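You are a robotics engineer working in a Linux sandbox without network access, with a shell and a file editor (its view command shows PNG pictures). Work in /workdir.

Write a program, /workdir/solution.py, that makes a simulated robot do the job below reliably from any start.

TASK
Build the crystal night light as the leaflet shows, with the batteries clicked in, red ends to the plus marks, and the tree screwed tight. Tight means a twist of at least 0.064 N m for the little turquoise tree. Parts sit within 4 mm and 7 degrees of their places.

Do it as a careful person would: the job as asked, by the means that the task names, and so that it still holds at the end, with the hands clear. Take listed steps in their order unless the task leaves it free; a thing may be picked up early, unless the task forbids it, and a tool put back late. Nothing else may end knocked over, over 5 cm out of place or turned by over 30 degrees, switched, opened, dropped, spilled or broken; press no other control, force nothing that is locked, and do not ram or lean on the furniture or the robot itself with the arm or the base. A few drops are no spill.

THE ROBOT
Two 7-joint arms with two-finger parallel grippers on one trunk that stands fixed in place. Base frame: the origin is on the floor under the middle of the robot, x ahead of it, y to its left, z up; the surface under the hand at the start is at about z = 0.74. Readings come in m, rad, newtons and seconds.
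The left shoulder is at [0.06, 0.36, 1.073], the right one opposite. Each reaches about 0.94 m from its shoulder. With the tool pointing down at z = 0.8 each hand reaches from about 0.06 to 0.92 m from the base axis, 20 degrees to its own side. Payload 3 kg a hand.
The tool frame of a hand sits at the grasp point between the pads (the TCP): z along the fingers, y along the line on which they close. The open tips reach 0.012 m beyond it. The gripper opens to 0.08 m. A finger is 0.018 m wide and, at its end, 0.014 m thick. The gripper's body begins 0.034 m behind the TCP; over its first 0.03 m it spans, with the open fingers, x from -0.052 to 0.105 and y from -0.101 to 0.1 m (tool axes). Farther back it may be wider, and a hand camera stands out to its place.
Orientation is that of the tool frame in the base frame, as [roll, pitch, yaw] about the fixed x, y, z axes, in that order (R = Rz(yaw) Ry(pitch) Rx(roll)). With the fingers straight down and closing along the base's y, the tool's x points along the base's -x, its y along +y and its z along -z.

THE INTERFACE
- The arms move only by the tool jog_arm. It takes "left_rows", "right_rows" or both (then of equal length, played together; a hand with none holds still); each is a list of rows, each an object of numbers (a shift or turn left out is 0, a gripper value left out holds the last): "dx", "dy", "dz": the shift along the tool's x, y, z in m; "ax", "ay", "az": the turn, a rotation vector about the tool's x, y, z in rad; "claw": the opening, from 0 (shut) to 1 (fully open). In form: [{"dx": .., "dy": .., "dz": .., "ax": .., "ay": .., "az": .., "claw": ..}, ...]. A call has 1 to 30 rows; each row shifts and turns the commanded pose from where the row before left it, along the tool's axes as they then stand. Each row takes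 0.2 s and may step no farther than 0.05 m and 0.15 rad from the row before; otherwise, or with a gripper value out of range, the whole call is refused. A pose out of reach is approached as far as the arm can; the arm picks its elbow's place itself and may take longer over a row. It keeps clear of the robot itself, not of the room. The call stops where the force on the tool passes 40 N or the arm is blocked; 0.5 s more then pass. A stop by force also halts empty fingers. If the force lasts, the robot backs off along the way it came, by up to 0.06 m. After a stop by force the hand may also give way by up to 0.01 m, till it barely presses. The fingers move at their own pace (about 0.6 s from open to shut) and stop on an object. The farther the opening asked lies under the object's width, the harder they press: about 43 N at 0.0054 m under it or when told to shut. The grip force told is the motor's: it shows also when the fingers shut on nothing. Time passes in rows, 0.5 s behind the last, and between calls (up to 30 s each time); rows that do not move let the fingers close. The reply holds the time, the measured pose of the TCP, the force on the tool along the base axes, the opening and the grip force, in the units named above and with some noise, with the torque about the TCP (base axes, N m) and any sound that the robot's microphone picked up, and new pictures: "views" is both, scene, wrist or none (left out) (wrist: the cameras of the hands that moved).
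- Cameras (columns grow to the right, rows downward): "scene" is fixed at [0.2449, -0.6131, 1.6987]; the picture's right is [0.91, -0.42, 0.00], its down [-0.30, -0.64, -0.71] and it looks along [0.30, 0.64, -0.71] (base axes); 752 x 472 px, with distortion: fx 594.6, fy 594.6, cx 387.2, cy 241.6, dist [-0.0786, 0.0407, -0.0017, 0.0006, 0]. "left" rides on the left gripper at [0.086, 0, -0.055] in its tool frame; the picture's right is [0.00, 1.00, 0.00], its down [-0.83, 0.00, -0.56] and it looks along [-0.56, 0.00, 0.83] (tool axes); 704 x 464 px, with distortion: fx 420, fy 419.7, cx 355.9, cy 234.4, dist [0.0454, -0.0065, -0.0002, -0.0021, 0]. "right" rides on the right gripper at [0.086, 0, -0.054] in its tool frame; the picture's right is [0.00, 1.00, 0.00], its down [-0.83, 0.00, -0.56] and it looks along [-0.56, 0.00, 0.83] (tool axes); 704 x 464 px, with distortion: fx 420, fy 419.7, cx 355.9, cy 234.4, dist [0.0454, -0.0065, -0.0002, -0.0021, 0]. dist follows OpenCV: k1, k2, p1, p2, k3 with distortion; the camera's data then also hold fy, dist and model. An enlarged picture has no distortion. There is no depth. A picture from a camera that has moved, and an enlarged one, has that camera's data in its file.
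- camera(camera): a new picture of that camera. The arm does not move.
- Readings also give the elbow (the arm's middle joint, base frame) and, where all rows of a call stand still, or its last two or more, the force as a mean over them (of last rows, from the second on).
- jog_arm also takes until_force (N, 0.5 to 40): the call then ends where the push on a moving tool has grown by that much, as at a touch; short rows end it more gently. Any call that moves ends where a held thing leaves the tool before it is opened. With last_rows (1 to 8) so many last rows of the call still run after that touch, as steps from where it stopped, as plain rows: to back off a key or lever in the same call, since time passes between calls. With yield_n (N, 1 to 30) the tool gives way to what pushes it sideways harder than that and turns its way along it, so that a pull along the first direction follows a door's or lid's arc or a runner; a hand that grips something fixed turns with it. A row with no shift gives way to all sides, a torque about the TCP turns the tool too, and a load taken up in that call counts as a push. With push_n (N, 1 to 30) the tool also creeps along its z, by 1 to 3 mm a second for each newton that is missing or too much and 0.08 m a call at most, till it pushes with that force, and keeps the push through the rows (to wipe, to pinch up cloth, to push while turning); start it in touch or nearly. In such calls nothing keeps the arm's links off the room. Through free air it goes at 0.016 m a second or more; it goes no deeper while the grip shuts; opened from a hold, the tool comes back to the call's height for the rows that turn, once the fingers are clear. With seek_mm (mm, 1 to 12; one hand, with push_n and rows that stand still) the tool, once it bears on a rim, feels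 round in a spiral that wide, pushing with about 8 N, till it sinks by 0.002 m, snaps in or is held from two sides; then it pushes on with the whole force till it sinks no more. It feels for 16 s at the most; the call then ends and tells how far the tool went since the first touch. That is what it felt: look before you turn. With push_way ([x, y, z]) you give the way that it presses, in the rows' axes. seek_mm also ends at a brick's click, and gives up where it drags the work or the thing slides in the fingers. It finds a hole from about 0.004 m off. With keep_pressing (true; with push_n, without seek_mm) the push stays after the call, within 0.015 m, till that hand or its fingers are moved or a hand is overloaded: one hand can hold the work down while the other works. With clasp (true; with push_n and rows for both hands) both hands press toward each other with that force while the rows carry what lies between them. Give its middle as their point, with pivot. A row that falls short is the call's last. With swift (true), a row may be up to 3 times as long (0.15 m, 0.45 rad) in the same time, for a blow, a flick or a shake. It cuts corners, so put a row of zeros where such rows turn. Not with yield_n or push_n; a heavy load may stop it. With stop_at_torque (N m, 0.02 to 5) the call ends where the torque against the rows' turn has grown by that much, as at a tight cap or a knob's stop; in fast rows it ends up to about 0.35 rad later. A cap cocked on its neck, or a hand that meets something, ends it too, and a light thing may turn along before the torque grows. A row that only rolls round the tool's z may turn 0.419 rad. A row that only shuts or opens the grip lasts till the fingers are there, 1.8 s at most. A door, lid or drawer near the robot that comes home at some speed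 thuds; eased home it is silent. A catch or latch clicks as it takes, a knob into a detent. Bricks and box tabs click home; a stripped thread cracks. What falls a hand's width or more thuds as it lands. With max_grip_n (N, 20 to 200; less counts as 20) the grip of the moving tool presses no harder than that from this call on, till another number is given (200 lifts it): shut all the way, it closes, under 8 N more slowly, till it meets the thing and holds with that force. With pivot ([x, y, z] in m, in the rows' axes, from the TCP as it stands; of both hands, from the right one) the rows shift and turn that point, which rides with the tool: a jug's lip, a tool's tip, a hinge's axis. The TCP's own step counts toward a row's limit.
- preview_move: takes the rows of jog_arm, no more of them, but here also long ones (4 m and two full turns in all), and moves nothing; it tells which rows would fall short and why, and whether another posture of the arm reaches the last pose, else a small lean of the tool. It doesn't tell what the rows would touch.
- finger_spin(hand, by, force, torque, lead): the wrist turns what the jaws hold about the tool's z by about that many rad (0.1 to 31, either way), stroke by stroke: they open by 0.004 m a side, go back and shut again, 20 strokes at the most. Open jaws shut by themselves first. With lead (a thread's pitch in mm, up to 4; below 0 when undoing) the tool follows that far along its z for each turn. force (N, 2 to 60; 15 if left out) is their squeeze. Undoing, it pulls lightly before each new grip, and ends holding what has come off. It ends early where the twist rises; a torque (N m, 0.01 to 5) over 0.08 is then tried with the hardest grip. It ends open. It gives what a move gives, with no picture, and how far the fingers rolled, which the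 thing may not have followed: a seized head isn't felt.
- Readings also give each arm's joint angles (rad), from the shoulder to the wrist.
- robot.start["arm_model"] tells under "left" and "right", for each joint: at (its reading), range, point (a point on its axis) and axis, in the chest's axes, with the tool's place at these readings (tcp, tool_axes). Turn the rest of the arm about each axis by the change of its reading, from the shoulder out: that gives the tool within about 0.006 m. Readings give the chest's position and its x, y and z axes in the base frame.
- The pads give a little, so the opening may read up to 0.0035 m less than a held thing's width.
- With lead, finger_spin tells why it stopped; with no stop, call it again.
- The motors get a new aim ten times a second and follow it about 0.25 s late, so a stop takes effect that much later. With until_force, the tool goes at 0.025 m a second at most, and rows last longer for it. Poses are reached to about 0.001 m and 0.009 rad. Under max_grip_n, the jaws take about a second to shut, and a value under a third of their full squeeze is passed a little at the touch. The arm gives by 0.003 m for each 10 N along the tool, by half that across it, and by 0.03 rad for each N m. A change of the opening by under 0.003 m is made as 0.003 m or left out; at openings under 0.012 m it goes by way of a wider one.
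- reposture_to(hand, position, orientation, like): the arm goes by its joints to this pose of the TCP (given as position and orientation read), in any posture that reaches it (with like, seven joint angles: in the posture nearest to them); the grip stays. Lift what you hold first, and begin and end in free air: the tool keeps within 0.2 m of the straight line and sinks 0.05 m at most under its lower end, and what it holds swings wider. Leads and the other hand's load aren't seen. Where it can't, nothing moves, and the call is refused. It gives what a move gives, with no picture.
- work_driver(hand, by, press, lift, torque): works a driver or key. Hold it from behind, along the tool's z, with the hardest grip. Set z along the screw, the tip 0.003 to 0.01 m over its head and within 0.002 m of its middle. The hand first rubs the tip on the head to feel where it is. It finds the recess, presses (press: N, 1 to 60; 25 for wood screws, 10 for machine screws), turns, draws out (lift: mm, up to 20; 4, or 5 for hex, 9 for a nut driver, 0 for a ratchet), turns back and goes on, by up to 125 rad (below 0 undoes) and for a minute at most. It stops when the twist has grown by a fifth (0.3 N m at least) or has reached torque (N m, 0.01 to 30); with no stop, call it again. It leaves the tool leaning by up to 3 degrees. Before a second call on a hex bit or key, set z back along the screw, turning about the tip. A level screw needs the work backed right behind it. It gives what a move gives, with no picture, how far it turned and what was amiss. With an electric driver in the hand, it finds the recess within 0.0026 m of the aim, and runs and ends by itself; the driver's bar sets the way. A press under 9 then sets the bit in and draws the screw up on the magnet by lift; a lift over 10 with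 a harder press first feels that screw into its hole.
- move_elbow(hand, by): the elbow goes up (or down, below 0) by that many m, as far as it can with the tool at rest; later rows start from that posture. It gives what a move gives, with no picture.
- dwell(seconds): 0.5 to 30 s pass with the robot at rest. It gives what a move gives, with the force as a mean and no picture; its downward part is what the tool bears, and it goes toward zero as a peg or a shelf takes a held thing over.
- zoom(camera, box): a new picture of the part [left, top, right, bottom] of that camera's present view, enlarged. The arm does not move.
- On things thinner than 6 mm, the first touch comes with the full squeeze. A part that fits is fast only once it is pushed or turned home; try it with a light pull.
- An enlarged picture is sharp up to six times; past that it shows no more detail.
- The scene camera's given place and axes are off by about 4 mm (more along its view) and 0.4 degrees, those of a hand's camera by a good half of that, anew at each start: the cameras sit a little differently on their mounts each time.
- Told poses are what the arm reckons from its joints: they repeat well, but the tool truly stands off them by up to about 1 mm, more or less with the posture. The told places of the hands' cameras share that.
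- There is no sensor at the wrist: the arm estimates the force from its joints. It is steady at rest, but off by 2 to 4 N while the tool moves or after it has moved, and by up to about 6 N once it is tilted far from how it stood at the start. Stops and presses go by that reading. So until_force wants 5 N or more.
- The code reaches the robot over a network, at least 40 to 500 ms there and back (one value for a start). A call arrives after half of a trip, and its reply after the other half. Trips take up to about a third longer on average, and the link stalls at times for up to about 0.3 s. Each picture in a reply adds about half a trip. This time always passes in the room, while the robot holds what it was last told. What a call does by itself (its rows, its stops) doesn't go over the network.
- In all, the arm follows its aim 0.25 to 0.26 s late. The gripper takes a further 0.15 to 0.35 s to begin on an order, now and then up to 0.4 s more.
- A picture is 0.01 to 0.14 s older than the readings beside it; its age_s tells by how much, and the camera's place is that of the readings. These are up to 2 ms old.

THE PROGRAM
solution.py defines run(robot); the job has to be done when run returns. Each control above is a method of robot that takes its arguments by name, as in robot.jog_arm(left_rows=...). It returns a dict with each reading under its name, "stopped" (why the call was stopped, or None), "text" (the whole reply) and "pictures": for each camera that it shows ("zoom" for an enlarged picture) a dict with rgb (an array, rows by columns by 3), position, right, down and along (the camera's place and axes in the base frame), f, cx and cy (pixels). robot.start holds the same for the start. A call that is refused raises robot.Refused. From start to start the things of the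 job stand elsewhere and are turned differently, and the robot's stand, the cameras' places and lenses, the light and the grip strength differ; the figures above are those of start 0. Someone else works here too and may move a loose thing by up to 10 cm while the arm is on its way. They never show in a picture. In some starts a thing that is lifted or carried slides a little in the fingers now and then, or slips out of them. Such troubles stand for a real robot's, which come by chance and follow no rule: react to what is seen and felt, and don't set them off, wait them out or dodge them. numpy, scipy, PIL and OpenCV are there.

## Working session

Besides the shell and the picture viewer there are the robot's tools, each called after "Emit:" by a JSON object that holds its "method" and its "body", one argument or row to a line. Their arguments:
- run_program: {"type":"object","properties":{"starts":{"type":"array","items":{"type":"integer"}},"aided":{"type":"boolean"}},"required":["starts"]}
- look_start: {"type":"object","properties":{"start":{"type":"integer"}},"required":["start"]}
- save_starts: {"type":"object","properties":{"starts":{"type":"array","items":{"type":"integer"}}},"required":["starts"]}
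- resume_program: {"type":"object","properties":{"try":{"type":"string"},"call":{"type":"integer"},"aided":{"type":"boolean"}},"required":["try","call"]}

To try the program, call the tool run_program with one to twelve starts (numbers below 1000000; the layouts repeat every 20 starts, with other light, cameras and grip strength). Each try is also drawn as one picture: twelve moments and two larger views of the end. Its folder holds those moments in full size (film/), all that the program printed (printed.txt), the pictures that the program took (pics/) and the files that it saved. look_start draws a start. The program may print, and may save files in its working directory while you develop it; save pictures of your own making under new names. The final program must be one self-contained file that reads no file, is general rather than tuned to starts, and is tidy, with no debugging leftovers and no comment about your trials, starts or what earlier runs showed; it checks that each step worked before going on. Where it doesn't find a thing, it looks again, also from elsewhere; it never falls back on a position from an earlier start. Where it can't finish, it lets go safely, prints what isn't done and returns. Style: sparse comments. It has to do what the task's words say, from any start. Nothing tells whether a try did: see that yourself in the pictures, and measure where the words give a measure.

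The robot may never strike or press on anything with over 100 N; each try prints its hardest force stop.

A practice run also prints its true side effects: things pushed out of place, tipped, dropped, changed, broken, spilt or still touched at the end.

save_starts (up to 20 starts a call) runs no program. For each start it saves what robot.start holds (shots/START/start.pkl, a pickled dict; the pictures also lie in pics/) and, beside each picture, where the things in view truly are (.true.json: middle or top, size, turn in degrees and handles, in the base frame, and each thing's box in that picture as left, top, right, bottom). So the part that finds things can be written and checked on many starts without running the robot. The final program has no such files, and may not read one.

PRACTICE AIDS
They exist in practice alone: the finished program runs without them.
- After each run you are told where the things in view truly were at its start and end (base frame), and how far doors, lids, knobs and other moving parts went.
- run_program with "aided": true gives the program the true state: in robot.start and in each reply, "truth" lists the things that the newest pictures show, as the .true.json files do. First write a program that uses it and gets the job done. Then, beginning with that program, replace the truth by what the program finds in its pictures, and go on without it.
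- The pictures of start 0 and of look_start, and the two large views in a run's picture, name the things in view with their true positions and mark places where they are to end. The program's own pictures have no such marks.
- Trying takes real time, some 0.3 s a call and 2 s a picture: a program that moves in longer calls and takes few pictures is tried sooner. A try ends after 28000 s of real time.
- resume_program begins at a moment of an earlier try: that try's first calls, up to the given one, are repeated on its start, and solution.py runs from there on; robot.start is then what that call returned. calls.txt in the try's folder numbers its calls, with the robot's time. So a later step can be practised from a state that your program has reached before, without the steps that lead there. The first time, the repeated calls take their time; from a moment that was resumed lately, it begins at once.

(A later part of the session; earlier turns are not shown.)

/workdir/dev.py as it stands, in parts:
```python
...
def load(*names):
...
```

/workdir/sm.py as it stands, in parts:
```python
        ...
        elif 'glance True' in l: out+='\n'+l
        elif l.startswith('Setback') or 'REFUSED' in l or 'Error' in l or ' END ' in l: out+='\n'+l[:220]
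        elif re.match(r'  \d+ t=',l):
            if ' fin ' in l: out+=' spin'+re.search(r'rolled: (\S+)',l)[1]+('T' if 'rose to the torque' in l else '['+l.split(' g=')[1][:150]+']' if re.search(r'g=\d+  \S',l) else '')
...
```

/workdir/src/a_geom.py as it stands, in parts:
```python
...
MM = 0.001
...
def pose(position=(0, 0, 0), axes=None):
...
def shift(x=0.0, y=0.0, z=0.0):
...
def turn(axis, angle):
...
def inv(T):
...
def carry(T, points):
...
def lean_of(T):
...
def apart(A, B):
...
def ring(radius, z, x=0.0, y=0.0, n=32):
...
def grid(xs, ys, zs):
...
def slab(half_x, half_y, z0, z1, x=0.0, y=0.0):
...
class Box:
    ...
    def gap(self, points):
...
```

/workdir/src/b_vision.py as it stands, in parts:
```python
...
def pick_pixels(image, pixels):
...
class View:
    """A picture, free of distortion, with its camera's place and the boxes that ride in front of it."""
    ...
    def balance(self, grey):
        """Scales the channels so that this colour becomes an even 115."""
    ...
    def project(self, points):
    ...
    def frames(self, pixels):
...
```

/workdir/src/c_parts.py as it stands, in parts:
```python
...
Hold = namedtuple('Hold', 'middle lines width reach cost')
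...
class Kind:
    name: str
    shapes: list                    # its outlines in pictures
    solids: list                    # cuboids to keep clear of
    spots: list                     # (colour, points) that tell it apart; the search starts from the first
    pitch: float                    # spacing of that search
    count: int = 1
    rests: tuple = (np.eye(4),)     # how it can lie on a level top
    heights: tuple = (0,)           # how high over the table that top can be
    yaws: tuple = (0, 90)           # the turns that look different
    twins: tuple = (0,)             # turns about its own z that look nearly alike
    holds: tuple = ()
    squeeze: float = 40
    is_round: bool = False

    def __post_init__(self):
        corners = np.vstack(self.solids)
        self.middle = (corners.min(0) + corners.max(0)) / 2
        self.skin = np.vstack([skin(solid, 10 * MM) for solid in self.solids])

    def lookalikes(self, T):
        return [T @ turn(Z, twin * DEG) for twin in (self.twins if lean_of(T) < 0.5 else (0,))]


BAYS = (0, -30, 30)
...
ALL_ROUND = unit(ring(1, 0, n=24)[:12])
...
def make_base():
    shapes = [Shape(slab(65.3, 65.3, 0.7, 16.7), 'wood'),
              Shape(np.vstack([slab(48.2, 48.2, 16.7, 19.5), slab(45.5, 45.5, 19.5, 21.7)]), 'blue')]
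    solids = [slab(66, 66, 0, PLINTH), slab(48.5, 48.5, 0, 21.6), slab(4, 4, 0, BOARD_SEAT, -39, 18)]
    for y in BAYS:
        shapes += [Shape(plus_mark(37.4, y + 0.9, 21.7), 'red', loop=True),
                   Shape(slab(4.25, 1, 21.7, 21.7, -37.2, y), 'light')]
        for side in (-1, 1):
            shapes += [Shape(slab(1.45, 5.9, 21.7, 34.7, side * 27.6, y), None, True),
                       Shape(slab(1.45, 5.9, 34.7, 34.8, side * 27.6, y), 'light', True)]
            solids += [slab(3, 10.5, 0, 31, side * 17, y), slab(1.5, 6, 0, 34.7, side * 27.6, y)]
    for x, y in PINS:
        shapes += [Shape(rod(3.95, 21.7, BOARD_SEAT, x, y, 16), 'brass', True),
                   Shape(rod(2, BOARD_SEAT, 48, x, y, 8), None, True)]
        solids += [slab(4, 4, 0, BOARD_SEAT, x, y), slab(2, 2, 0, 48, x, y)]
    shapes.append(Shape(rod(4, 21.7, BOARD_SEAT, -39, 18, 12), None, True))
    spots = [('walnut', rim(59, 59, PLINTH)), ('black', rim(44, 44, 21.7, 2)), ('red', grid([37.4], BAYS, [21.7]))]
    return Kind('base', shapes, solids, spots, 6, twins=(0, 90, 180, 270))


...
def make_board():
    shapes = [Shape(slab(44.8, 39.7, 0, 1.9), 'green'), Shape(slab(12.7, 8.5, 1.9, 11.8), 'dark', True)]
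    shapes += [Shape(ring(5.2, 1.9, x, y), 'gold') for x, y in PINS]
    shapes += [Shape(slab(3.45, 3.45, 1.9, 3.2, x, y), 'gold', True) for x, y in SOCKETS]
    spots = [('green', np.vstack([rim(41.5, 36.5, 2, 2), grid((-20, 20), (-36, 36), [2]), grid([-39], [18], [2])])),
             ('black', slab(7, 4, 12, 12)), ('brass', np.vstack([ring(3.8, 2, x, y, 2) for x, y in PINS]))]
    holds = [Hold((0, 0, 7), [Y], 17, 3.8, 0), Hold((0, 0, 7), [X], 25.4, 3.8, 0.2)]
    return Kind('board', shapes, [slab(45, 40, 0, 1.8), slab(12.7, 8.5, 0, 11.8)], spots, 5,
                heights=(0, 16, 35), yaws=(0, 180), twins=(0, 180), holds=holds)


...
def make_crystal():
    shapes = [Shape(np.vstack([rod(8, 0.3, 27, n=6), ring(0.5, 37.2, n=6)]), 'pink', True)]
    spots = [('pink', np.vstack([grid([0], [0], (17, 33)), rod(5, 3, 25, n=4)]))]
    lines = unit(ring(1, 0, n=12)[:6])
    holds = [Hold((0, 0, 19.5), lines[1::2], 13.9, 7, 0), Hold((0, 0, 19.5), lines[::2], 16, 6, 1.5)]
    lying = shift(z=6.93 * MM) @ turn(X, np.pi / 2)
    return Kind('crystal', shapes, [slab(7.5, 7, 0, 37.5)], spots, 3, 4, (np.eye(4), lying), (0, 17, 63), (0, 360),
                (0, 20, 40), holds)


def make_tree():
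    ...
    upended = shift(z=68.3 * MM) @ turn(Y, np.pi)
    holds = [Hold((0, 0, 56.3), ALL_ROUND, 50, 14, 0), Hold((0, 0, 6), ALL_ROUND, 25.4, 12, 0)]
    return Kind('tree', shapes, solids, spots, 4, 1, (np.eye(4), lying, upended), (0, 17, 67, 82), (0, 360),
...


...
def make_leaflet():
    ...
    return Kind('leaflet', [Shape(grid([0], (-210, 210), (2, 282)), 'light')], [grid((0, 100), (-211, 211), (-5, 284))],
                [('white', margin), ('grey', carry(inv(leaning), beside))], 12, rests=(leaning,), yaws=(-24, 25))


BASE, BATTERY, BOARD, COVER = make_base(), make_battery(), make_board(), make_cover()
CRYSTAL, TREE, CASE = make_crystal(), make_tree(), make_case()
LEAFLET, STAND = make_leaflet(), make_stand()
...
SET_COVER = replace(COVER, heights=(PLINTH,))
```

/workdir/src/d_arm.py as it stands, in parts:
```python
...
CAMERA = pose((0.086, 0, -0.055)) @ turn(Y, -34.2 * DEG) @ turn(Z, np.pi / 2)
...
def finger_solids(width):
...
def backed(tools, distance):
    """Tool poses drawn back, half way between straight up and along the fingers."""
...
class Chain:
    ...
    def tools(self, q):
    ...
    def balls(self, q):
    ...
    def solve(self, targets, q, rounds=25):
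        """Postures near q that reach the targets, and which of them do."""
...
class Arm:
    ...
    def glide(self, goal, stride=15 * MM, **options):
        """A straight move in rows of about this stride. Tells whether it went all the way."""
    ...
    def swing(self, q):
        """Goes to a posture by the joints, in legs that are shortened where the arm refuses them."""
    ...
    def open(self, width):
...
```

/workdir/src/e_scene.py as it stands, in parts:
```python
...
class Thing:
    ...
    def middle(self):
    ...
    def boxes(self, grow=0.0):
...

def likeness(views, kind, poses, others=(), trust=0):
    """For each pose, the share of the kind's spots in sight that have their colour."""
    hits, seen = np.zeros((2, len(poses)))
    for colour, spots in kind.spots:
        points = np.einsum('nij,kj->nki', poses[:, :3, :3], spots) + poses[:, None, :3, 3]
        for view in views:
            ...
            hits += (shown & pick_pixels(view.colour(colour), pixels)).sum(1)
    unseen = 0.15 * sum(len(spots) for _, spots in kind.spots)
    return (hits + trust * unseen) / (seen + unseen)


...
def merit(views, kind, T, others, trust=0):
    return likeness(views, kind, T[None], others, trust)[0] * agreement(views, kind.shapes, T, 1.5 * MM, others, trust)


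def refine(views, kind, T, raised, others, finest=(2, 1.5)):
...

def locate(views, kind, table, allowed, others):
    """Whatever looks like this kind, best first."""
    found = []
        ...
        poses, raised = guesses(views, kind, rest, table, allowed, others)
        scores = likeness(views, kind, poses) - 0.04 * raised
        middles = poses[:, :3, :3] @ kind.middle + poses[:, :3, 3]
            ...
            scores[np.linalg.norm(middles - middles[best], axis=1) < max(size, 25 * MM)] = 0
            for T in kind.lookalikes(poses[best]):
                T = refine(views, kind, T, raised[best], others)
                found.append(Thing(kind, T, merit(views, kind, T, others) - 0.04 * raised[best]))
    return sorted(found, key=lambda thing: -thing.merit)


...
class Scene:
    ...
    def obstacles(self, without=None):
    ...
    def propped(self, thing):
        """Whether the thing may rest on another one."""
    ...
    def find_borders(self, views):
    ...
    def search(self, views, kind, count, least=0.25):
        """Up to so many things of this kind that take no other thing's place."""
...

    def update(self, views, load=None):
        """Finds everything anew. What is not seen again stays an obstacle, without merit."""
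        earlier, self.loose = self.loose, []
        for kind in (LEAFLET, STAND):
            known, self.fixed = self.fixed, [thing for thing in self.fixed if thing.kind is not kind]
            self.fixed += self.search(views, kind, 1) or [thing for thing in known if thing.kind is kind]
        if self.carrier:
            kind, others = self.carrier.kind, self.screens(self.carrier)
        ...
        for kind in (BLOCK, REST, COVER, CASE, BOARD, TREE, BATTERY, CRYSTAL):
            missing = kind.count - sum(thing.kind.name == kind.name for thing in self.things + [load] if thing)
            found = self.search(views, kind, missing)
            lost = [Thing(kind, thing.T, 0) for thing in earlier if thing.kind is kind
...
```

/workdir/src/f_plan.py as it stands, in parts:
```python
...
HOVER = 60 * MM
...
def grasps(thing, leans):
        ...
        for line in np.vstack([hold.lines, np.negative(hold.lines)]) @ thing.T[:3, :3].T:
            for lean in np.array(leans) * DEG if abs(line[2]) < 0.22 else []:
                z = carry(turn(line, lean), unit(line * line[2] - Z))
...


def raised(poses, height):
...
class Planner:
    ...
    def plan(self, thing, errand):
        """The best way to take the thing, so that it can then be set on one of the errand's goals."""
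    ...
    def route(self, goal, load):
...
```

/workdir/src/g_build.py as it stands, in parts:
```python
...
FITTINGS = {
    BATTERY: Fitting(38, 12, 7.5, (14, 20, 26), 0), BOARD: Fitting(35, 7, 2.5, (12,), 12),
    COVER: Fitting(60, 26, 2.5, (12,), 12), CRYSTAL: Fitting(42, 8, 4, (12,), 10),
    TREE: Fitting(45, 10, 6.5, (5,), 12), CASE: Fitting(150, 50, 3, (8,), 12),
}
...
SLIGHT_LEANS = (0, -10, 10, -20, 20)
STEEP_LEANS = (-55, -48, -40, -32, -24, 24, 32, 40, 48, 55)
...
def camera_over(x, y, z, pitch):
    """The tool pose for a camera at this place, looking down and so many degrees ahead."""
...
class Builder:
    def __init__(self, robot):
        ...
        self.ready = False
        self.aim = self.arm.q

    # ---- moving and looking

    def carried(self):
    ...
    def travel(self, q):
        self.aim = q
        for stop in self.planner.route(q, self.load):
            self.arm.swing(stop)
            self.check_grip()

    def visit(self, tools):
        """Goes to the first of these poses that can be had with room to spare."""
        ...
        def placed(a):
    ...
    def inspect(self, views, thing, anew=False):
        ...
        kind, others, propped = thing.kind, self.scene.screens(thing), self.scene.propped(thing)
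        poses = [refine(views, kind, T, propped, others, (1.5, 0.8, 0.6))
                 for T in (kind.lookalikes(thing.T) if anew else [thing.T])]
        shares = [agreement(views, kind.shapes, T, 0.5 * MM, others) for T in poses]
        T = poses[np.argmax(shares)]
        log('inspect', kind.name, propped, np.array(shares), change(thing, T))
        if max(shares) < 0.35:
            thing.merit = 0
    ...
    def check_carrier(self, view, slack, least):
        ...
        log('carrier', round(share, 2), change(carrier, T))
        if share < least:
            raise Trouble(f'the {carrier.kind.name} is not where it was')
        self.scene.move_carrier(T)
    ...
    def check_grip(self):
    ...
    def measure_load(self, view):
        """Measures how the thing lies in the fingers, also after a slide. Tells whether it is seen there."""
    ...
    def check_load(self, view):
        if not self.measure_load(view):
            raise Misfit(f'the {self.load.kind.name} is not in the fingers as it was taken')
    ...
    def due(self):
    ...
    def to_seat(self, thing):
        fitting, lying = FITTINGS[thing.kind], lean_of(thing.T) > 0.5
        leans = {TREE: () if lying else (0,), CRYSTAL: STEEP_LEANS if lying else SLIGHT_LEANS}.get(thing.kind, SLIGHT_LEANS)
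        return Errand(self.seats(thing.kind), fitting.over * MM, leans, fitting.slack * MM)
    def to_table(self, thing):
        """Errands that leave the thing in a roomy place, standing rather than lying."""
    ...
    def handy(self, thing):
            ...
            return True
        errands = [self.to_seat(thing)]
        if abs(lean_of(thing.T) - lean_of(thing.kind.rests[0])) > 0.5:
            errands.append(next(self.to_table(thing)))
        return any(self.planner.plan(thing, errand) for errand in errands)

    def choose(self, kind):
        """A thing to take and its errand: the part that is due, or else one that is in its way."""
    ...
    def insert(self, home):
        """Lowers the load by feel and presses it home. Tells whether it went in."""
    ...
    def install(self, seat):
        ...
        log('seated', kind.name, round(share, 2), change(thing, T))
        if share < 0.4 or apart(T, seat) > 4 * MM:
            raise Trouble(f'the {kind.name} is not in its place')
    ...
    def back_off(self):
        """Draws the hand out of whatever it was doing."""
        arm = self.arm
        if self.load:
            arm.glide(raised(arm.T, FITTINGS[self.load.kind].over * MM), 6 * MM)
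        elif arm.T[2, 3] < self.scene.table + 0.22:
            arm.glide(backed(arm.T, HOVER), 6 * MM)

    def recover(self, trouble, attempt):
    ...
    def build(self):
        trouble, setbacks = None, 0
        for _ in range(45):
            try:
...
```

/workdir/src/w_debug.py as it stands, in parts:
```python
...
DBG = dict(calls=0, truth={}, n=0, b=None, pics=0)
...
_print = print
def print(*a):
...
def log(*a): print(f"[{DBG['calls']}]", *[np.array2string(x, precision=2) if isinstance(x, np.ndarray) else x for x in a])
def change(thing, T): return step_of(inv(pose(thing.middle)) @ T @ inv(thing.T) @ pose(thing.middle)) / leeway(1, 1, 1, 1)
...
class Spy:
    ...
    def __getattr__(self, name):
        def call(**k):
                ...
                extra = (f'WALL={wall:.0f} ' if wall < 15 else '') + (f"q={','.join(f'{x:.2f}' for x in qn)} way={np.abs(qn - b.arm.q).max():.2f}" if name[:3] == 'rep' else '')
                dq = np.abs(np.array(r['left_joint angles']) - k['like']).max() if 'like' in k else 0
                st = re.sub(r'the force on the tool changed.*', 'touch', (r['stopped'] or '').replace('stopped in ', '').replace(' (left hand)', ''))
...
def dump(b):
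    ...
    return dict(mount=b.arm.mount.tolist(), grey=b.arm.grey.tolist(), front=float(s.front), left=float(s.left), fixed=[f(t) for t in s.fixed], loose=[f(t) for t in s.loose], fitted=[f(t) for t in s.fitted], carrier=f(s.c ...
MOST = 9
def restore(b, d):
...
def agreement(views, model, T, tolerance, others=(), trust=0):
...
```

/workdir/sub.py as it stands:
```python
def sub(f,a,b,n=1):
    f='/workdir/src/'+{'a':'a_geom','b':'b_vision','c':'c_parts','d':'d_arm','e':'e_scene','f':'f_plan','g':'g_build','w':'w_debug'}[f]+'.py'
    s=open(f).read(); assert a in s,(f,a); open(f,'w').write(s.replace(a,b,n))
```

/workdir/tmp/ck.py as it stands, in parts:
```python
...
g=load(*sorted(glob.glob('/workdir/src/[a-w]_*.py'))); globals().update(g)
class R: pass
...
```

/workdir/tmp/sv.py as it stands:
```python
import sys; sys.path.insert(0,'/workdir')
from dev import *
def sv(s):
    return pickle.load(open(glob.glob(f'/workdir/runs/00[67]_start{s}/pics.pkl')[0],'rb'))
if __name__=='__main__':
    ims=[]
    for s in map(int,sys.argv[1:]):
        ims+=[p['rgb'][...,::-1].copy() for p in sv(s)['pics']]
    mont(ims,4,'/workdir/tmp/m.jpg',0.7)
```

View /workdir/tmp/m.jpg

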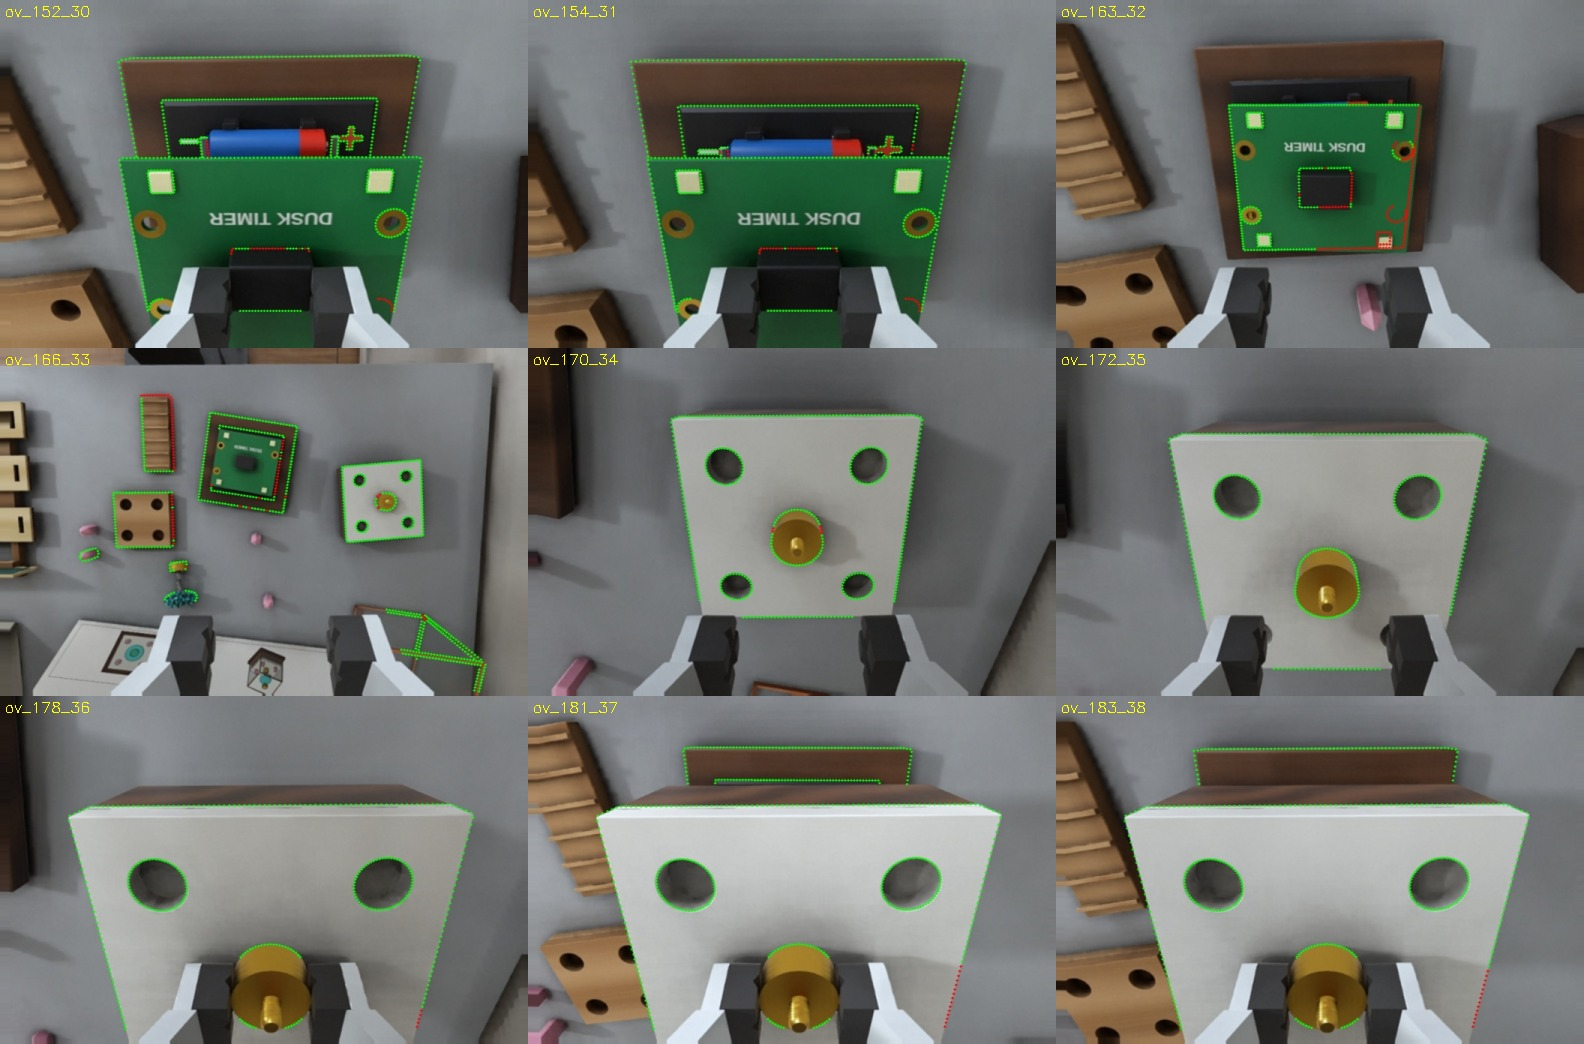

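```bash
cd /workdir && cat > tmp/ed31.py <<'E'
import sys; sys.path.insert(0,'/workdir')
from sub import sub
# marks
sub('c','''    holds: tuple = ()
''','''    marks: tuple = ()               # spots that tell those turns apart
    holds: tuple = ()
''')
sub('c',"""    return Kind('base', shapes, solids, spots, 6, twins=(0, 90, 180, 270))""",
"""    marks = [('red', np.vstack([ring(1.5, 21.7, 37.4, y + 0.9, 4) for y in BAYS]))]
    return Kind('base', shapes, solids, spots, 6, twins=(0, 90, 180, 270), marks=marks)""")
sub('c',"""    return Kind('board', shapes, [slab(45, 40, 0, 1.8), slab(12.7, 8.5, 0, 11.8)], spots, 5,
                heights=(0, 16, 35), yaws=(0, 180), twins=(0, 180), holds=holds)""",
"""    marks = [('brass', ring(4.1, 1.9, 39, -18, 10)), ('green', ring(3.5, 1.9, -39, 18, 10))]
    return Kind('board', shapes, [slab(45, 40, 0, 1.8), slab(12.7, 8.5, 0, 11.8)], spots, 5,
                heights=(0, 16, 35), yaws=(0, 180), twins=(0, 180), marks=marks, holds=holds)""")
sub('c',"""                (0, 20, 40), holds)""","""                (0, 20, 40), holds=holds)""")
sub('c',"""12, rests=(leaning,), yaws=(-24, 25))""","""12, 2, (leaning,), yaws=(-24, 25))""")
sub('e','''def likeness(views, kind, poses, others=(), trust=0):
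    """For each pose, the share of the kind's spots in sight that have their colour."""
    hits, seen = np.zeros((2, len(poses)))
    for colour, spots in kind.spots:
        points = np.einsum('nij,kj->nki', poses[:, :3, :3], spots) + poses[:, None, :3, 3]''',
'''def likeness(views, spots, poses, others=(), trust=0):
    """For each pose, the share of the spots in sight that have their colour."""
    poses = np.array(poses)
    hits, seen = np.zeros((2, len(poses)))
    for colour, places in spots:
        points = np.einsum('nij,kj->nki', poses[:, :3, :3], places) + poses[:, None, :3, 3]''')
sub('e',"unseen = 0.15 * sum(len(spots) for _, spots in kind.spots)","unseen = 0.15 * max(sum(len(places) for _, places in spots), 1)")
sub('e',"likeness(views, kind, T[None], others, trust)[0]","likeness(views, kind.spots, [T], others, trust)[0]")
sub('e',"scores = likeness(views, kind, poses) -","scores = likeness(views, kind.spots, poses) -")
sub('e','''def locate(views''','''def best_twin(views, kind, T, raised, others, finest=(2, 1.5)):
    """The pose refined, and turned the way round that the views bear out."""
    poses = [refine(views, kind, twin, raised, others, finest) for twin in kind.lookalikes(T)]
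    if len(poses) == 1:
        return poses[0]
    shares = [agreement(views, kind.shapes, T, finest[-1] * MM, others) for T in poses]
    shares[0] += 0.1 * bool(kind.marks)
    if kind.marks: log('twins', kind.name, np.array(shares), likeness(views, kind.marks, poses, others))
    return poses[np.argmax(shares + likeness(views, kind.marks, poses, others))]


def wrong_way_round(view, thing, others=()):
    shares = likeness([view], thing.kind.marks, thing.kind.lookalikes(thing.T), others)
    if thing.kind.marks: log('marks', thing.kind.name, shares)
    return shares.max() > shares[0] + 0.25


def locate(views''')
sub('e','''            for T in kind.lookalikes(poses[best]):
                T = refine(views, kind, T, raised[best], others)
                found.append(Thing(kind, T, merit(views, kind, T, others) - 0.04 * raised[best]))
''','''            T = best_twin(views, kind, poses[best], raised[best], others)
            found.append(Thing(kind, T, merit(views, kind, T, others) - 0.04 * raised[best]))
''')
sub('e','''    def update(self, views, load=None):
        """Finds everything anew. What is not seen again stays an obstacle, without merit."""
        earlier, self.loose = self.loose, []
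        for kind in (LEAFLET, STAND):
            known, self.fixed = self.fixed, [thing for thing in self.fixed if thing.kind is not kind]
            self.fixed += self.search(views, kind, 1) or [thing for thing in known if thing.kind is kind]
''','''    def renew(self, views, kind, earlier, load):
        """The things of this kind that are not yet placed. One that is not seen again stays, without merit."""
        missing = kind.count - sum(thing.kind.name == kind.name for thing in self.things + [load] if thing)
        found = self.search(views, kind, missing)
        lost = [Thing(kind, thing.T, 0) for thing in earlier if thing.kind is kind
                and all(apart(thing.T, other.T) > (0.2 if kind is LEAFLET else 12 * MM) for other in found)]
        return (found + lost)[:missing]

    def update(self, views, load=None):
        earlier, self.fixed, self.loose = self.fixed + self.loose, [], []
        for kind in (LEAFLET, STAND):
            self.fixed += self.renew(views, kind, earlier, load)
''')
s=open('/workdir/src/e_scene.py').read()
i=s.index("            missing = kind.count - sum(thing.kind.name == kind.name for thing in self.things + [load] if thing)\n            found")
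open('/workdir/src/e_scene.py','w').write(s[:i]+"            self.loose += self.renew(views, kind, earlier, load)\n")
sub('g','''        poses = [refine(views, kind, T, propped, others, (1.5, 0.8, 0.6))
                 for T in (kind.lookalikes(thing.T) if anew else [thing.T])]
        shares = [agreement(views, kind.shapes, T, 0.5 * MM, others) for T in poses]
        T = poses[np.argmax(shares)]
        log('inspect', kind.name, propped, np.array(shares), change(thing, T))
        if max(shares) < 0.35:''','''        T = (best_twin if anew else refine)(views, kind, thing.T, propped, others, (1.5, 0.8, 0.6))
        share = agreement(views, kind.shapes, T, 0.5 * MM, others)
        log('inspect', kind.name, propped, np.array([share]), change(thing, T))
        if share < 0.35:''')
sub('g',"        if share < least:\n","        if share < least or wrong_way_round(view, Thing(carrier.kind, T), others):\n")
sub('g',"        if not self.measure_load(view):","        if not self.measure_load(view) or wrong_way_round(view, self.carried()):")
sub('g',"        if share < 0.4 or apart(T, seat) > 4 * MM:","        if share < 0.4 or apart(T, seat) > 4 * MM or wrong_way_round(view, thing, others):")
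# leans
sub('g',"""        leans = {TREE: () if lying else (0,), CRYSTAL: STEEP_LEANS if lying else SLIGHT_LEANS}.get(thing.kind, SLIGHT_LEANS)""",
"""        special = {TREE: (), CRYSTAL: (-24, -32, -40)} if lying else {TREE: (0,)}
        leans = special.get(thing.kind, SLIGHT_LEANS)""")
sub('f',"if abs(line[2]) < 0.22 else []","if abs(line[2]) < (0.4 if thing.kind is TREE else 0.22) else []")
sub('c',"""    holds = [Hold((0, 0, 56.3), ALL_ROUND, 50, 14, 0), Hold((0, 0, 6), ALL_ROUND, 25.4, 12, 0)]""",
"""    holds = [Hold((0, 0, 56.3), ALL_ROUND, 50, 14, 0), Hold((0, 0, 6), ALL_ROUND, 25.4, 12, 0)]""")
sub('g','''        errands = [self.to_seat(thing)]
        if abs(lean_of(thing.T) - lean_of(thing.kind.rests[0])) > 0.5:
            errands.append(next(self.to_table(thing)))
        return any(self.planner.plan(thing, errand) for errand in errands)''','''        better = [errand for errand, rest in zip(self.to_table(thing), thing.kind.rests)
                  if lean_of(rest) < lean_of(thing.T) - 0.5]
        return any(self.planner.plan(thing, errand) for errand in [self.to_seat(thing), *better])''')
# back off
sub('g','''        self.aim = q
        for stop in self.planner.route(q, self.load):
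            self.arm.swing(stop)
            self.check_grip()
''','''        self.aim, self.hover = q, 0.0
        for stop in self.planner.route(q, self.load):
            self.arm.swing(stop)
            self.check_grip()
        self.hover = self.arm.T[2, 3]
''')
sub('g','''        self.aim = self.arm.q
''','''        self.aim = self.arm.q
        self.hover = 0.0
''')
sub('g','''        """Draws the hand out of whatever it was doing."""
        arm = self.arm
        if self.load:
            arm.glide(raised(arm.T, FITTINGS[self.load.kind].over * MM), 6 * MM)
        elif arm.T[2, 3] < self.scene.table + 0.22:
            arm.glide(backed(arm.T, HOVER), 6 * MM)
''','''        """Draws the hand out of whatever it was doing, up to the height at which it arrived."""
        arm = self.arm
        depth = self.hover - arm.T[2, 3]
        if depth > 5 * MM:
            arm.glide((raised if self.load else backed)(arm.T, depth), 6 * MM)
''')
sub('w',"""                dq = np.abs""","""                e = np.linalg.norm(np.diff(b.arm.chain.balls(np.array([qn, b.arm.q]))[:, 2:4].mean(1), axis=0)) / MM
                if name[:3] != 'rep' and e > 35: extra += f'ELBOW={e:.0f} room={wall:.0f} q=' + ','.join(f'{x:.2f}' for x in qn)
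                dq = np.abs""")
E
python tmp/ed31.py; python - <<'E'
s=open('/workdir/sm.py').read()
s=s.replace("""            if m:=re.search(r'dq=(\\S+)',l): out+=f' dq{m[1]}@{l.split()[0]}'""","""            if (m:=re.search(r'dq=(\\S+)',l)) and float(m[1])>0.4: out+=f' dq{m[1]}@{l.split()[0]}'
            if (m:=re.search(r'ELBOW=(\\S+) room=(\\S+)',l)) and int(m[1])>60: out+=f' E{m[1]}/{m[2]}@{l.split()[0]}'""")
s=s.replace("elif l.startswith('Setback') or 'REFUSED' in l or","elif 'REFUSED' in l: out+=' R'\n        elif l.startswith('Setback') or").replace("out+='\\n'+l[:220]","out+='\\n'+l[:110]")
open('/workdir/sm.py','w').write(s)
E
cat > tmp/sim_scene.py <<'E'
"""survey all 20 layouts offline, pickle scenes"""
import sys; sys.path.insert(0,'/workdir/tmp')
from ck import *
out={}
for n in range(int(sys.argv[1]),20,2):
    d=sv(n); r=R(); r.start=d['start']; b=Builder(r); s=b.scene
    views=[]
    for p in d['pics']:
        C=pose(p['position'],Rotation.from_matrix(np.column_stack([p['right'],p['down'],p['along']])).as_matrix()); T=C@inv(CAMERA)
        v=View(p,T,CAMERA,[Box(x,T,2*MM) for x in finger_solids(0.08)]); views.append(v)
    s.find_borders(views)
    for v in views:
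        px=v.project(grid(range(50,400,8),range(-600,-30,8),[0])+(s.front,s.left,s.table)); px=px[v.frames(px)&pick_pixels(v.clear,px)]
        v.balance(np.median(pick_pixels(v.rgb,px),0))
    DBG['calls']=n; t=time.time(); s.update(views)
    print(n,f'{time.time()-t:.0f}s',' '.join(f'{t.kind.name[:3]}{t.merit:.2f}' for t in s.things), [(t.middle[:2]*1000).round() for t in s.fixed if t.kind is LEAFLET])
    pickle.dump(dump(b),open(f'/workdir/tmp/scene{n}.pkl','wb'))
E
cd tmp; (python sim_scene.py 0 > s0.txt 2>&1 & python sim_scene.py 1 > s1.txt 2>&1; wait); cat s0.txt s1.txt | grep -v twins | cut -c1-260; cat s0.txt s1.txt | grep twins | awk '{k=$1 $3; if(!(k in s)){s[k]=1; print}}' | cut -c1-90 | paste - - 
```

```text
0 5s lea0.75 sta0.81 blo0.77 res0.66 cov0.86 cas0.71 boa0.78 tre0.82 bat0.84 bat0.77 bat0.64 cry0.75 cry0.72 cry0.72 cry0.72 bas0.80 [array([865., 157.])]
2 6s lea0.61 sta0.79 blo0.90 res0.65 cov0.86 cas0.80 boa0.77 tre0.82 bat0.86 bat0.85 bat0.78 cry0.86 cry0.77 cry0.75 cry0.75 bas0.83 [array([685., 148.])]
4 4s lea0.51 blo0.62 res0.68 cov0.81 cas0.74 boa0.72 tre0.80 bat0.86 bat0.71 bat0.70 cry0.63 cry0.61 cry0.61 cry0.58 bas0.61 [array([743.,  63.])]
6 4s lea0.50 blo0.60 res0.65 cov0.80 cas0.58 boa0.66 tre0.64 bat0.75 bat0.66 bat0.64 cry0.72 cry0.70 cry0.61 cry0.43 bas0.61 [array([717., 111.])]
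8 5s lea0.45 sta0.49 blo0.62 res0.42 cov0.37 cas0.68 boa0.38 tre0.66 bat0.57 bat0.44 bat0.39 cry0.61 cry0.58 cry0.46 cry0.43 bas0.42 [array([837.,  64.])]
10 4s lea0.42 blo0.62 res0.68 cov0.68 cas0.57 boa0.46 tre0.71 bat0.80 bat0.69 bat0.51 cry0.69 cry0.68 cry0.63 cry0.44 bas0.59 [array([802.,  68.])]
12 4s lea0.44 blo0.82 res0.72 cov0.78 cas0.71 boa0.52 tre0.70 bat0.75 bat0.74 bat0.60 cry0.68 cry0.60 cry0.60 cry0.60 bas0.62 [array([861., -34.])]
14 5s lea0.84 blo0.71 res0.58 cov0.71 cas0.74 boa0.43 tre0.49 bat0.82 bat0.72 bat0.62 cry0.75 cry0.72 cry0.71 cry0.69 bas0.70 [array([821.,  77.])]
16 5s lea0.48 sta0.27 blo0.79 res0.57 cov0.91 cas0.70 boa0.77 tre0.73 bat0.73 bat0.73 bat0.60 cry0.76 cry0.76 cry0.73 cry0.72 bas0.72 [array([732.,  87.])]
18 6s lea0.52 lea0.31 sta0.76 blo0.77 res0.38 cov0.85 cas0.74 boa0.64 tre0.58 bat0.72 bat0.57 bat0.54 cry0.80 cry0.72 cry0.71 cry0.58 bas0.80 [array([723., 173.]), array([ 717., -168.])]
1 5s lea0.64 lea0.30 sta0.58 blo0.40 res0.36 cov0.63 cas0.60 boa0.50 tre0.63 bat0.73 bat0.53 bat0.35 cry0.52 cry0.52 cry0.42 cry0.38 bas0.45 [array([738., 117.]), array([ 721., -370.])]
3 5s lea0.54 blo0.79 res0.62 cov0.69 cas0.75 boa0.68 tre0.48 bat0.75 bat0.67 bat0.60 cry0.67 cry0.66 cry0.61 cry0.57 bas0.62 [array([752.,  23.])]
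5 5s lea0.60 sta0.26 blo0.69 res0.51 cov0.69 cas0.74 boa0.59 tre0.55 bat0.76 bat0.59 bat0.54 cry0.74 cry0.67 cry0.65 cry0.64 bas0.69 [array([779.,  46.])]
7 5s lea0.55 lea0.29 sta0.80 blo0.87 res0.61 cov0.83 cas0.79 boa0.58 tre0.72 bat0.83 bat0.82 bat0.71 cry0.74 cry0.73 cry0.69 cry0.66 bas0.80 [array([739., 180.]), array([ 714., -369.])]
9 5s lea0.73 sta0.32 blo0.75 res0.70 cov0.82 cas0.66 boa0.74 tre0.73 bat0.83 bat0.75 bat0.70 cry0.76 cry0.70 cry0.63 cry0.58 bas0.68 [array([878., 169.])]
11 5s lea0.62 blo0.83 res0.63 cov0.73 cas0.67 boa0.65 tre0.68 bat0.83 bat0.71 bat0.68 cry0.79 cry0.76 cry0.68 cry0.57 bas0.68 [array([763.,  37.])]
13 4s lea0.41 blo0.80 res0.66 cov0.87 cas0.77 boa0.63 tre0.78 bat0.88 bat0.85 bat0.73 cry0.83 cry0.78 cry0.71 cry0.67 bas0.77 [array([857., -22.])]
15 5s lea0.45 blo0.35 res0.27 cov0.45 cas0.48 boa0.42 tre0.61 bat0.38 bat0.37 bat0.28 cry0.56 cry0.54 cry0.49 cry0.43 bas0.29 [array([794., 101.])]
17 6s lea0.60 lea0.37 sta0.80 blo0.88 res0.70 cov0.82 cas0.77 boa0.66 tre0.78 bat0.81 bat0.76 bat0.66 cry0.79 cry0.78 cry0.77 cry0.75 bas0.81 [array([719., 136.]), array([ 711., -326.])]
19 6s lea0.55 blo0.80 res0.56 cov0.69 cas0.74 boa0.74 tre0.53 bat0.84 bat0.82 bat0.72 cry0.83 cry0.66 cry0.66 cry0.65 bas0.73 [array([866.,   6.])]
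[0] twins base [0.96 0.53 0.73 0.52] [0.93 0.   0.   0.  ]	[0] twins board [0.89 0.85] [0.   0.82]
[2] twins base [0.68 0.81 0.58 0.91] [0.   0.   0.   0.95]	[2] twins board [0.92 0.89] [0.   0.87]
[4] twins base [0.73 0.49 0.7  0.48] [0.   0.   0.71 0.  ]	[4] twins board [0.97 0.8 ] [0.74 0.  ]
[6] twins base [0.5  0.65 0.41 0.58] [0.   0.96 0.   0.  ]	[6] twins board [0.94 0.79] [0.74 0.  ]
[8] twins base [0.6  0.34 0.44 0.32] [0.92 0.   0.   0.  ]	[8] twins board [0.6  0.45] [0.83 0.  ]
[10] twins base [0.5  0.64 0.4  0.59] [0.  0.9 0.  0. ]	[10] twins board [0.61 0.6 ] [0.02 0.75]
[12] twins base [0.54 0.61 0.45 0.67] [0.   0.   0.   0.79]	[12] twins board [0.75 0.57] [0.67 0.  ]
[14] twins base [0.57 0.65 0.48 0.76] [0.  0.  0.  0.9]	[14] twins board [0.75 0.7 ] [0.06 0.64]
[16] twins base [0.91 0.52 0.69 0.52] [0.81 0.   0.   0.  ]	[16] twins board [0.97 0.8 ] [0.88 0.  ]
[18] twins base [0.84 0.52 0.88 0.51] [0.   0.   0.93 0.  ]	[18] twins board [0.9  0.82] [0.   0.48]
[1] twins base [0.57 0.35 0.51 0.35] [0.   0.   0.83 0.  ]	[1] twins board [0.67 0.61] [0.   0.65]
[3] twins base [0.55 0.68 0.45 0.58] [0.   0.78 0.   0.  ]	[3] twins board [0.86 0.71] [0.77 0.  ]
[5] twins base [0.78 0.51 0.77 0.52] [0.   0.   0.93 0.  ]	[5] twins board [0.81 0.67] [0.67 0.02]
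[7] twins base [0.98 0.57 0.76 0.58] [0.7 0.  0.  0. ]	[7] twins board [0.83 0.77] [0.03 0.67]
[9] twins base [0.56 0.67 0.45 0.77] [0.   0.   0.   0.78]	[9] twins board [0.91 0.86] [0.02 0.61]
[11] twins base [0.84 0.46 0.66 0.47] [0.84 0.   0.   0.  ]	[11] twins board [0.83 0.76] [0.   0.61]
[13] twins base [0.61 0.71 0.5  0.85] [0.   0.   0.   0.82]	[13] twins board [0.91 0.8 ] [0.  0.3]
[15] twins base [0.45 0.24 0.38 0.24] [0.   0.   0.63 0.  ]	[15] twins board [0.66 0.54] [0.49 0.12]
[17] twins base [0.69 0.8  0.6  0.91] [0.   0.   0.   0.95]	[17] twins board [0.93 0.88] [0.   0.61]
[19] twins base [0.6  0.7  0.5  0.81] [0.   0.   0.   0.63]	[19] twins board [0.84 0.8 ] [0.   0.75]
```

```bash
cd /workdir && for f in runs/02[02]*/log.txt; do echo -n "$(grep -m1 " stand m=" $f | cut -c6-40) | "; done; echo; cat > tmp/dry.py <<'E'
"""dry.py parity trials: virtual builds, with one random displacement"""
import sys; sys.path.insert(0,'/workdir/tmp')
from ck import *
g['log']=lambda *a:None
class Dry(Builder):
    def travel(self,q):
        self.planner.route(q,self.load); self.arm.q=q; self.arm.T=self.arm.chain.tools(q[None])[0]
    def glance(self):
        s=self.scene; c=np.array([s.front,s.left,s.table]); self.visit([camera_over(*c+(0.19+d,-0.34,0.5),6) for d in (0,0.04,-0.04)])
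    def survey(self,e=0): self.glance()
    def back_off(self): pass
    def take(self,plan,thing,errand):
        self.travel(plan.posture); self.n+=1
        if self.n==self.when:
            s=self.scene
            for _ in range(300):
                a=rng.random()*6.28; d=0.04+0.06*rng.random(); T=shift(d*np.cos(a),d*np.sin(a))@pose(thing.middle)@turn(Z,rng.normal(0,0.3))@pose(-thing.middle)@thing.T
                P=carry(T,thing.kind.skin)
                if P[:,0].min()>s.front+0.01 and P[:,1].max()<s.left-0.01 and min(b.gap(P).min() for b in s.obstacles(thing))>0.004 and not s.propped(thing):
                    thing.T=T; self.out+=f' [{thing.kind.name[:3]} moved {(thing.middle[:2]*1000).round()}]'; return self.take(*self.choose(self.due()))
        self.out+=f' {thing.kind.name[:3]}{plan.cost:.0f}'
        self.arm.width=self.load_width=plan.width; self.load=Thing(thing.kind,inv(plan.grasp)); self.scene.loose.remove(thing)
        self.arm.q=self.arm.chain.solve(raised(thing.T@plan.grasp,0.04)[None],self.arm.q[None])[0][0]; self.arm.T=self.arm.chain.tools(self.arm.q[None])[0]
    def set_down(self,goal):
        self.scene.loose.append(Thing(self.load.kind,goal)); self.load=None; self.out+='*'
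    def install(self,seat):
        t=Thing(self.load.kind,seat); self.load=None; s=self.scene
        self.arm.q=self.arm.chain.solve(backed(self.arm.T,0.02)[None],self.arm.q[None])[0][0]
        if t.kind is COVER: t,s.carrier=s.carrier,Thing(SET_COVER,seat)
        s.fitted.append(t)
g['report']=lambda *a:None; g['MOST']=1
for n in (map(int,sys.argv[3:]) if sys.argv[3:] else range(int(sys.argv[1]),20,2)):
  for k in eval(sys.argv[2]):
    rng=np.random.default_rng(100*n+k)
    r=R(); r.start=sv(n)['start']; r.Refused=KeyError; b=Dry(r); restore(b,pickle.load(open(f'/workdir/tmp/scene{n}.pkl','rb')))
    b.n=0; b.out=''; b.when=rng.integers(1,13) if k else -1; t=time.time()
    g['print']=lambda *a: setattr(b,'out',b.out+' <'+' '.join(map(str,a[1:]))+'>')
    b.build()
    _print(n,k,'FAIL' if b.due() else 'ok',f'{time.time()-t:.0f}s',b.out,flush=True)
E
sed -i 's/^g\[.log.\]=/_print=g["_print"]; g["log"]=/' tmp/dry.py; cd tmp; (python dry.py 0 '[0]' > s0.txt 2>&1 & python dry.py 1 '[0]' > s1.txt 2>&1; wait); cat s0.txt s1.txt | cut -c1-220
```

```text
stand m=0.69 [ 406.9 -166.6  772. ] | stand m=0.71 [ 458.6 -266.7  772. ] | stand m=0.76 [ 408.  -265.1  772. ] | stand m=0.76 [ 407.  -163.3  772. ] | stand m=0.75 [ 557.  -214.3  772. ] | stand m=0.76 [ 507.  -266.1  772. ] | stand m=0.76 [ 457.  -265.7  772. ] | stand m=0.78 [ 556.3 -265.   772. ] | stand m=0.76 [ 406.5 -163.7  772. ] | stand m=0.81 [ 407.2 -265.2  772. ] | stand m=0.76 [ 407.1 -163.1  772. ] | stand m=0.74 [ 558.6 -265.9  772. ] | stand m=0.79 [ 505.9 -265.6  772. ] | stand m=0.76 [ 456.8 -266.3  772. ] | 
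0 0 ok 26s  bat2 bat4 bat9 boa2 cov1 cry1 cry1 cry2 cry2 tre4* tre1 cas1
2 0 FAIL 86s  bat4 bat6 bat8 boa2 cov4 cry1 cry2 cry2 cas1* cas1* cas1* cas1* cas1* cas1* cas1* cas1* cas1* cas1* cas1* cas1* cas1* cas1* cas1* cas1* cas1* cas1* cas1* cas1* cas1* cas1* cas1* cas1* cas1* cas1* cas1* cas1
4 0 ok 18s  bat2 bat3 bat7 boa2 cov1 cry1 cry1 cry1 cry2 tre4* tre1 cas1
6 0 ok 20s  bat2 bat3 bat14 boa4 cov1 cry1 cry1 cry3 cry3* cry10 tre4* tre1 cas1 <there is no clear way>
8 0 ok 20s  bat2 bat3 bat7 boa1 cov1 cry1 cry1 cry1 cry2 tre4* tre1 cas1
10 0 ok 21s  bat2 bat4 bat9 boa2 cov1 cry1 cry1 cry1 cry1 tre4* tre1 cas1
12 0 ok 24s  bat2 bat3 bat4 boa2 cov1 cry1 cry1 cry1 cry1 tre4* tre1 cas1
14 0 ok 25s  bat1 bat3 bat5 boa2 cov1 cry1 cry1 cry1 cry2 tre5* tre1 cas1
16 0 FAIL 11s  bat5 bat9* bat4 <the hand cannot get at the battery> <the hand cannot get at the battery>
18 0 ok 34s  bat3 bat7* bat3 bat8* bat4 boa3 cov2 cry1 cry2 cry4 cry5 tre4* tre2 cas2
1 0 ok 22s  bat4 bat6 bat9 boa4 cov1 cry1 cry1 cry2 cry3 tre4* tre1 cas1
3 0 ok 21s  bat2 bat3 bat8 boa2 cov1 cry1 cry1 cry2 cry2 tre4* tre1 cas1
5 0 FAIL 19s  bat2 bat3 bat7 boa2 cov1 cry1 cry1 cry2 <the hand cannot get at the crystal> <the hand cannot get at the crystal>
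7 0 ok 19s  bat2 bat6 bat9 boa5 cov2 cry1 cry2 cry3 cry3 tre4* tre2 cas2
9 0 FAIL 7s  bat3 bat7 <the hand cannot get at the battery> <the hand cannot get at the battery>
11 0 ok 22s  bat2 bat4 bat8 boa3 cov1 cry1 cry1 cry1 cry3 tre4* tre1 cas1
13 0 ok 22s  bat2 bat3 bat5 boa1 cov1 cry1 cry1 cry1 cry2 tre4* tre1 cas1
15 0 ok 20s  bat2 bat3 bat5 boa3 cov2 cry1 cry1 cry1 cry2 tre4* tre1 cas1
17 0 ok 23s  bat2 bat3 bat10 boa4 cov2 cry1 cry1 cry2 cry2 tre17* tre1 cas1
19 0 ok 20s  bat2 bat5 bat6 boa1 cov1 cry1 cry1 cry1 cry2 tre5* tre1 cas2
```

```bash
cd /workdir && cat > tmp/topview.py <<'E'
import cv2, numpy as np
def topview(b, title=''):
    s=b.scene; im=np.full((520,760,3),235,np.uint8); f=lambda P: np.int32(np.column_stack([(s.left+0.02-P[:,1])*1000, 500-(P[:,0]-s.front)*1000*1+0]))
    col=dict(battery=(200,80,0),crystal=(200,120,255),tree=(150,150,0),board=(0,140,0),cover=(120,120,120),case=(0,100,200),base=(30,50,90))
    for t in s.things:
        for bx in t.boxes(): cv2.polylines(im,[cv2.convexHull(f(bx.corners))],True,col.get(t.kind.name,(80,170,210)),1,cv2.LINE_AA)
    cv2.line(im,(0,500),(760,500),(0,0,0)); cv2.line(im,(20,0),(20,500),(0,0,0)); cv2.putText(im,title,(30,20),0,0.6,(0,0,0))
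    return im
E
cat >> tmp/dry.py <<'E'
    if b.due():
        from topview import topview
        cv2.imwrite(f'/workdir/tmp/fail_{n}_{k}.png',topview(b,f'{n} {k} {b.due().name} front {b.scene.front:.2f}')); pickle.dump(dump(b),open(f'/workdir/tmp/fail_{n}_{k}.pkl','wb'))
E
sed -i 's/for _ in range(45):/for _ in range(MOVES):/' src/g_build.py; sed -i 's/^MOST = 9/MOST = 9; MOVES = 45/' src/w_debug.py; sed -i "s/g\['MOST'\]=1/g['MOST']=1; g['MOVES']=20/" tmp/dry.py; cd tmp; rm -f fail_*; (python dry.py 0 '[0]' 2 > s0.txt 2>&1 & python dry.py 1 '[0]' 16 5 9 > s1.txt 2>&1; wait); cd ..; python mont.py tmp/m.jpg 2 1 tmp/fail_*.png
```

```text
(no output)
```

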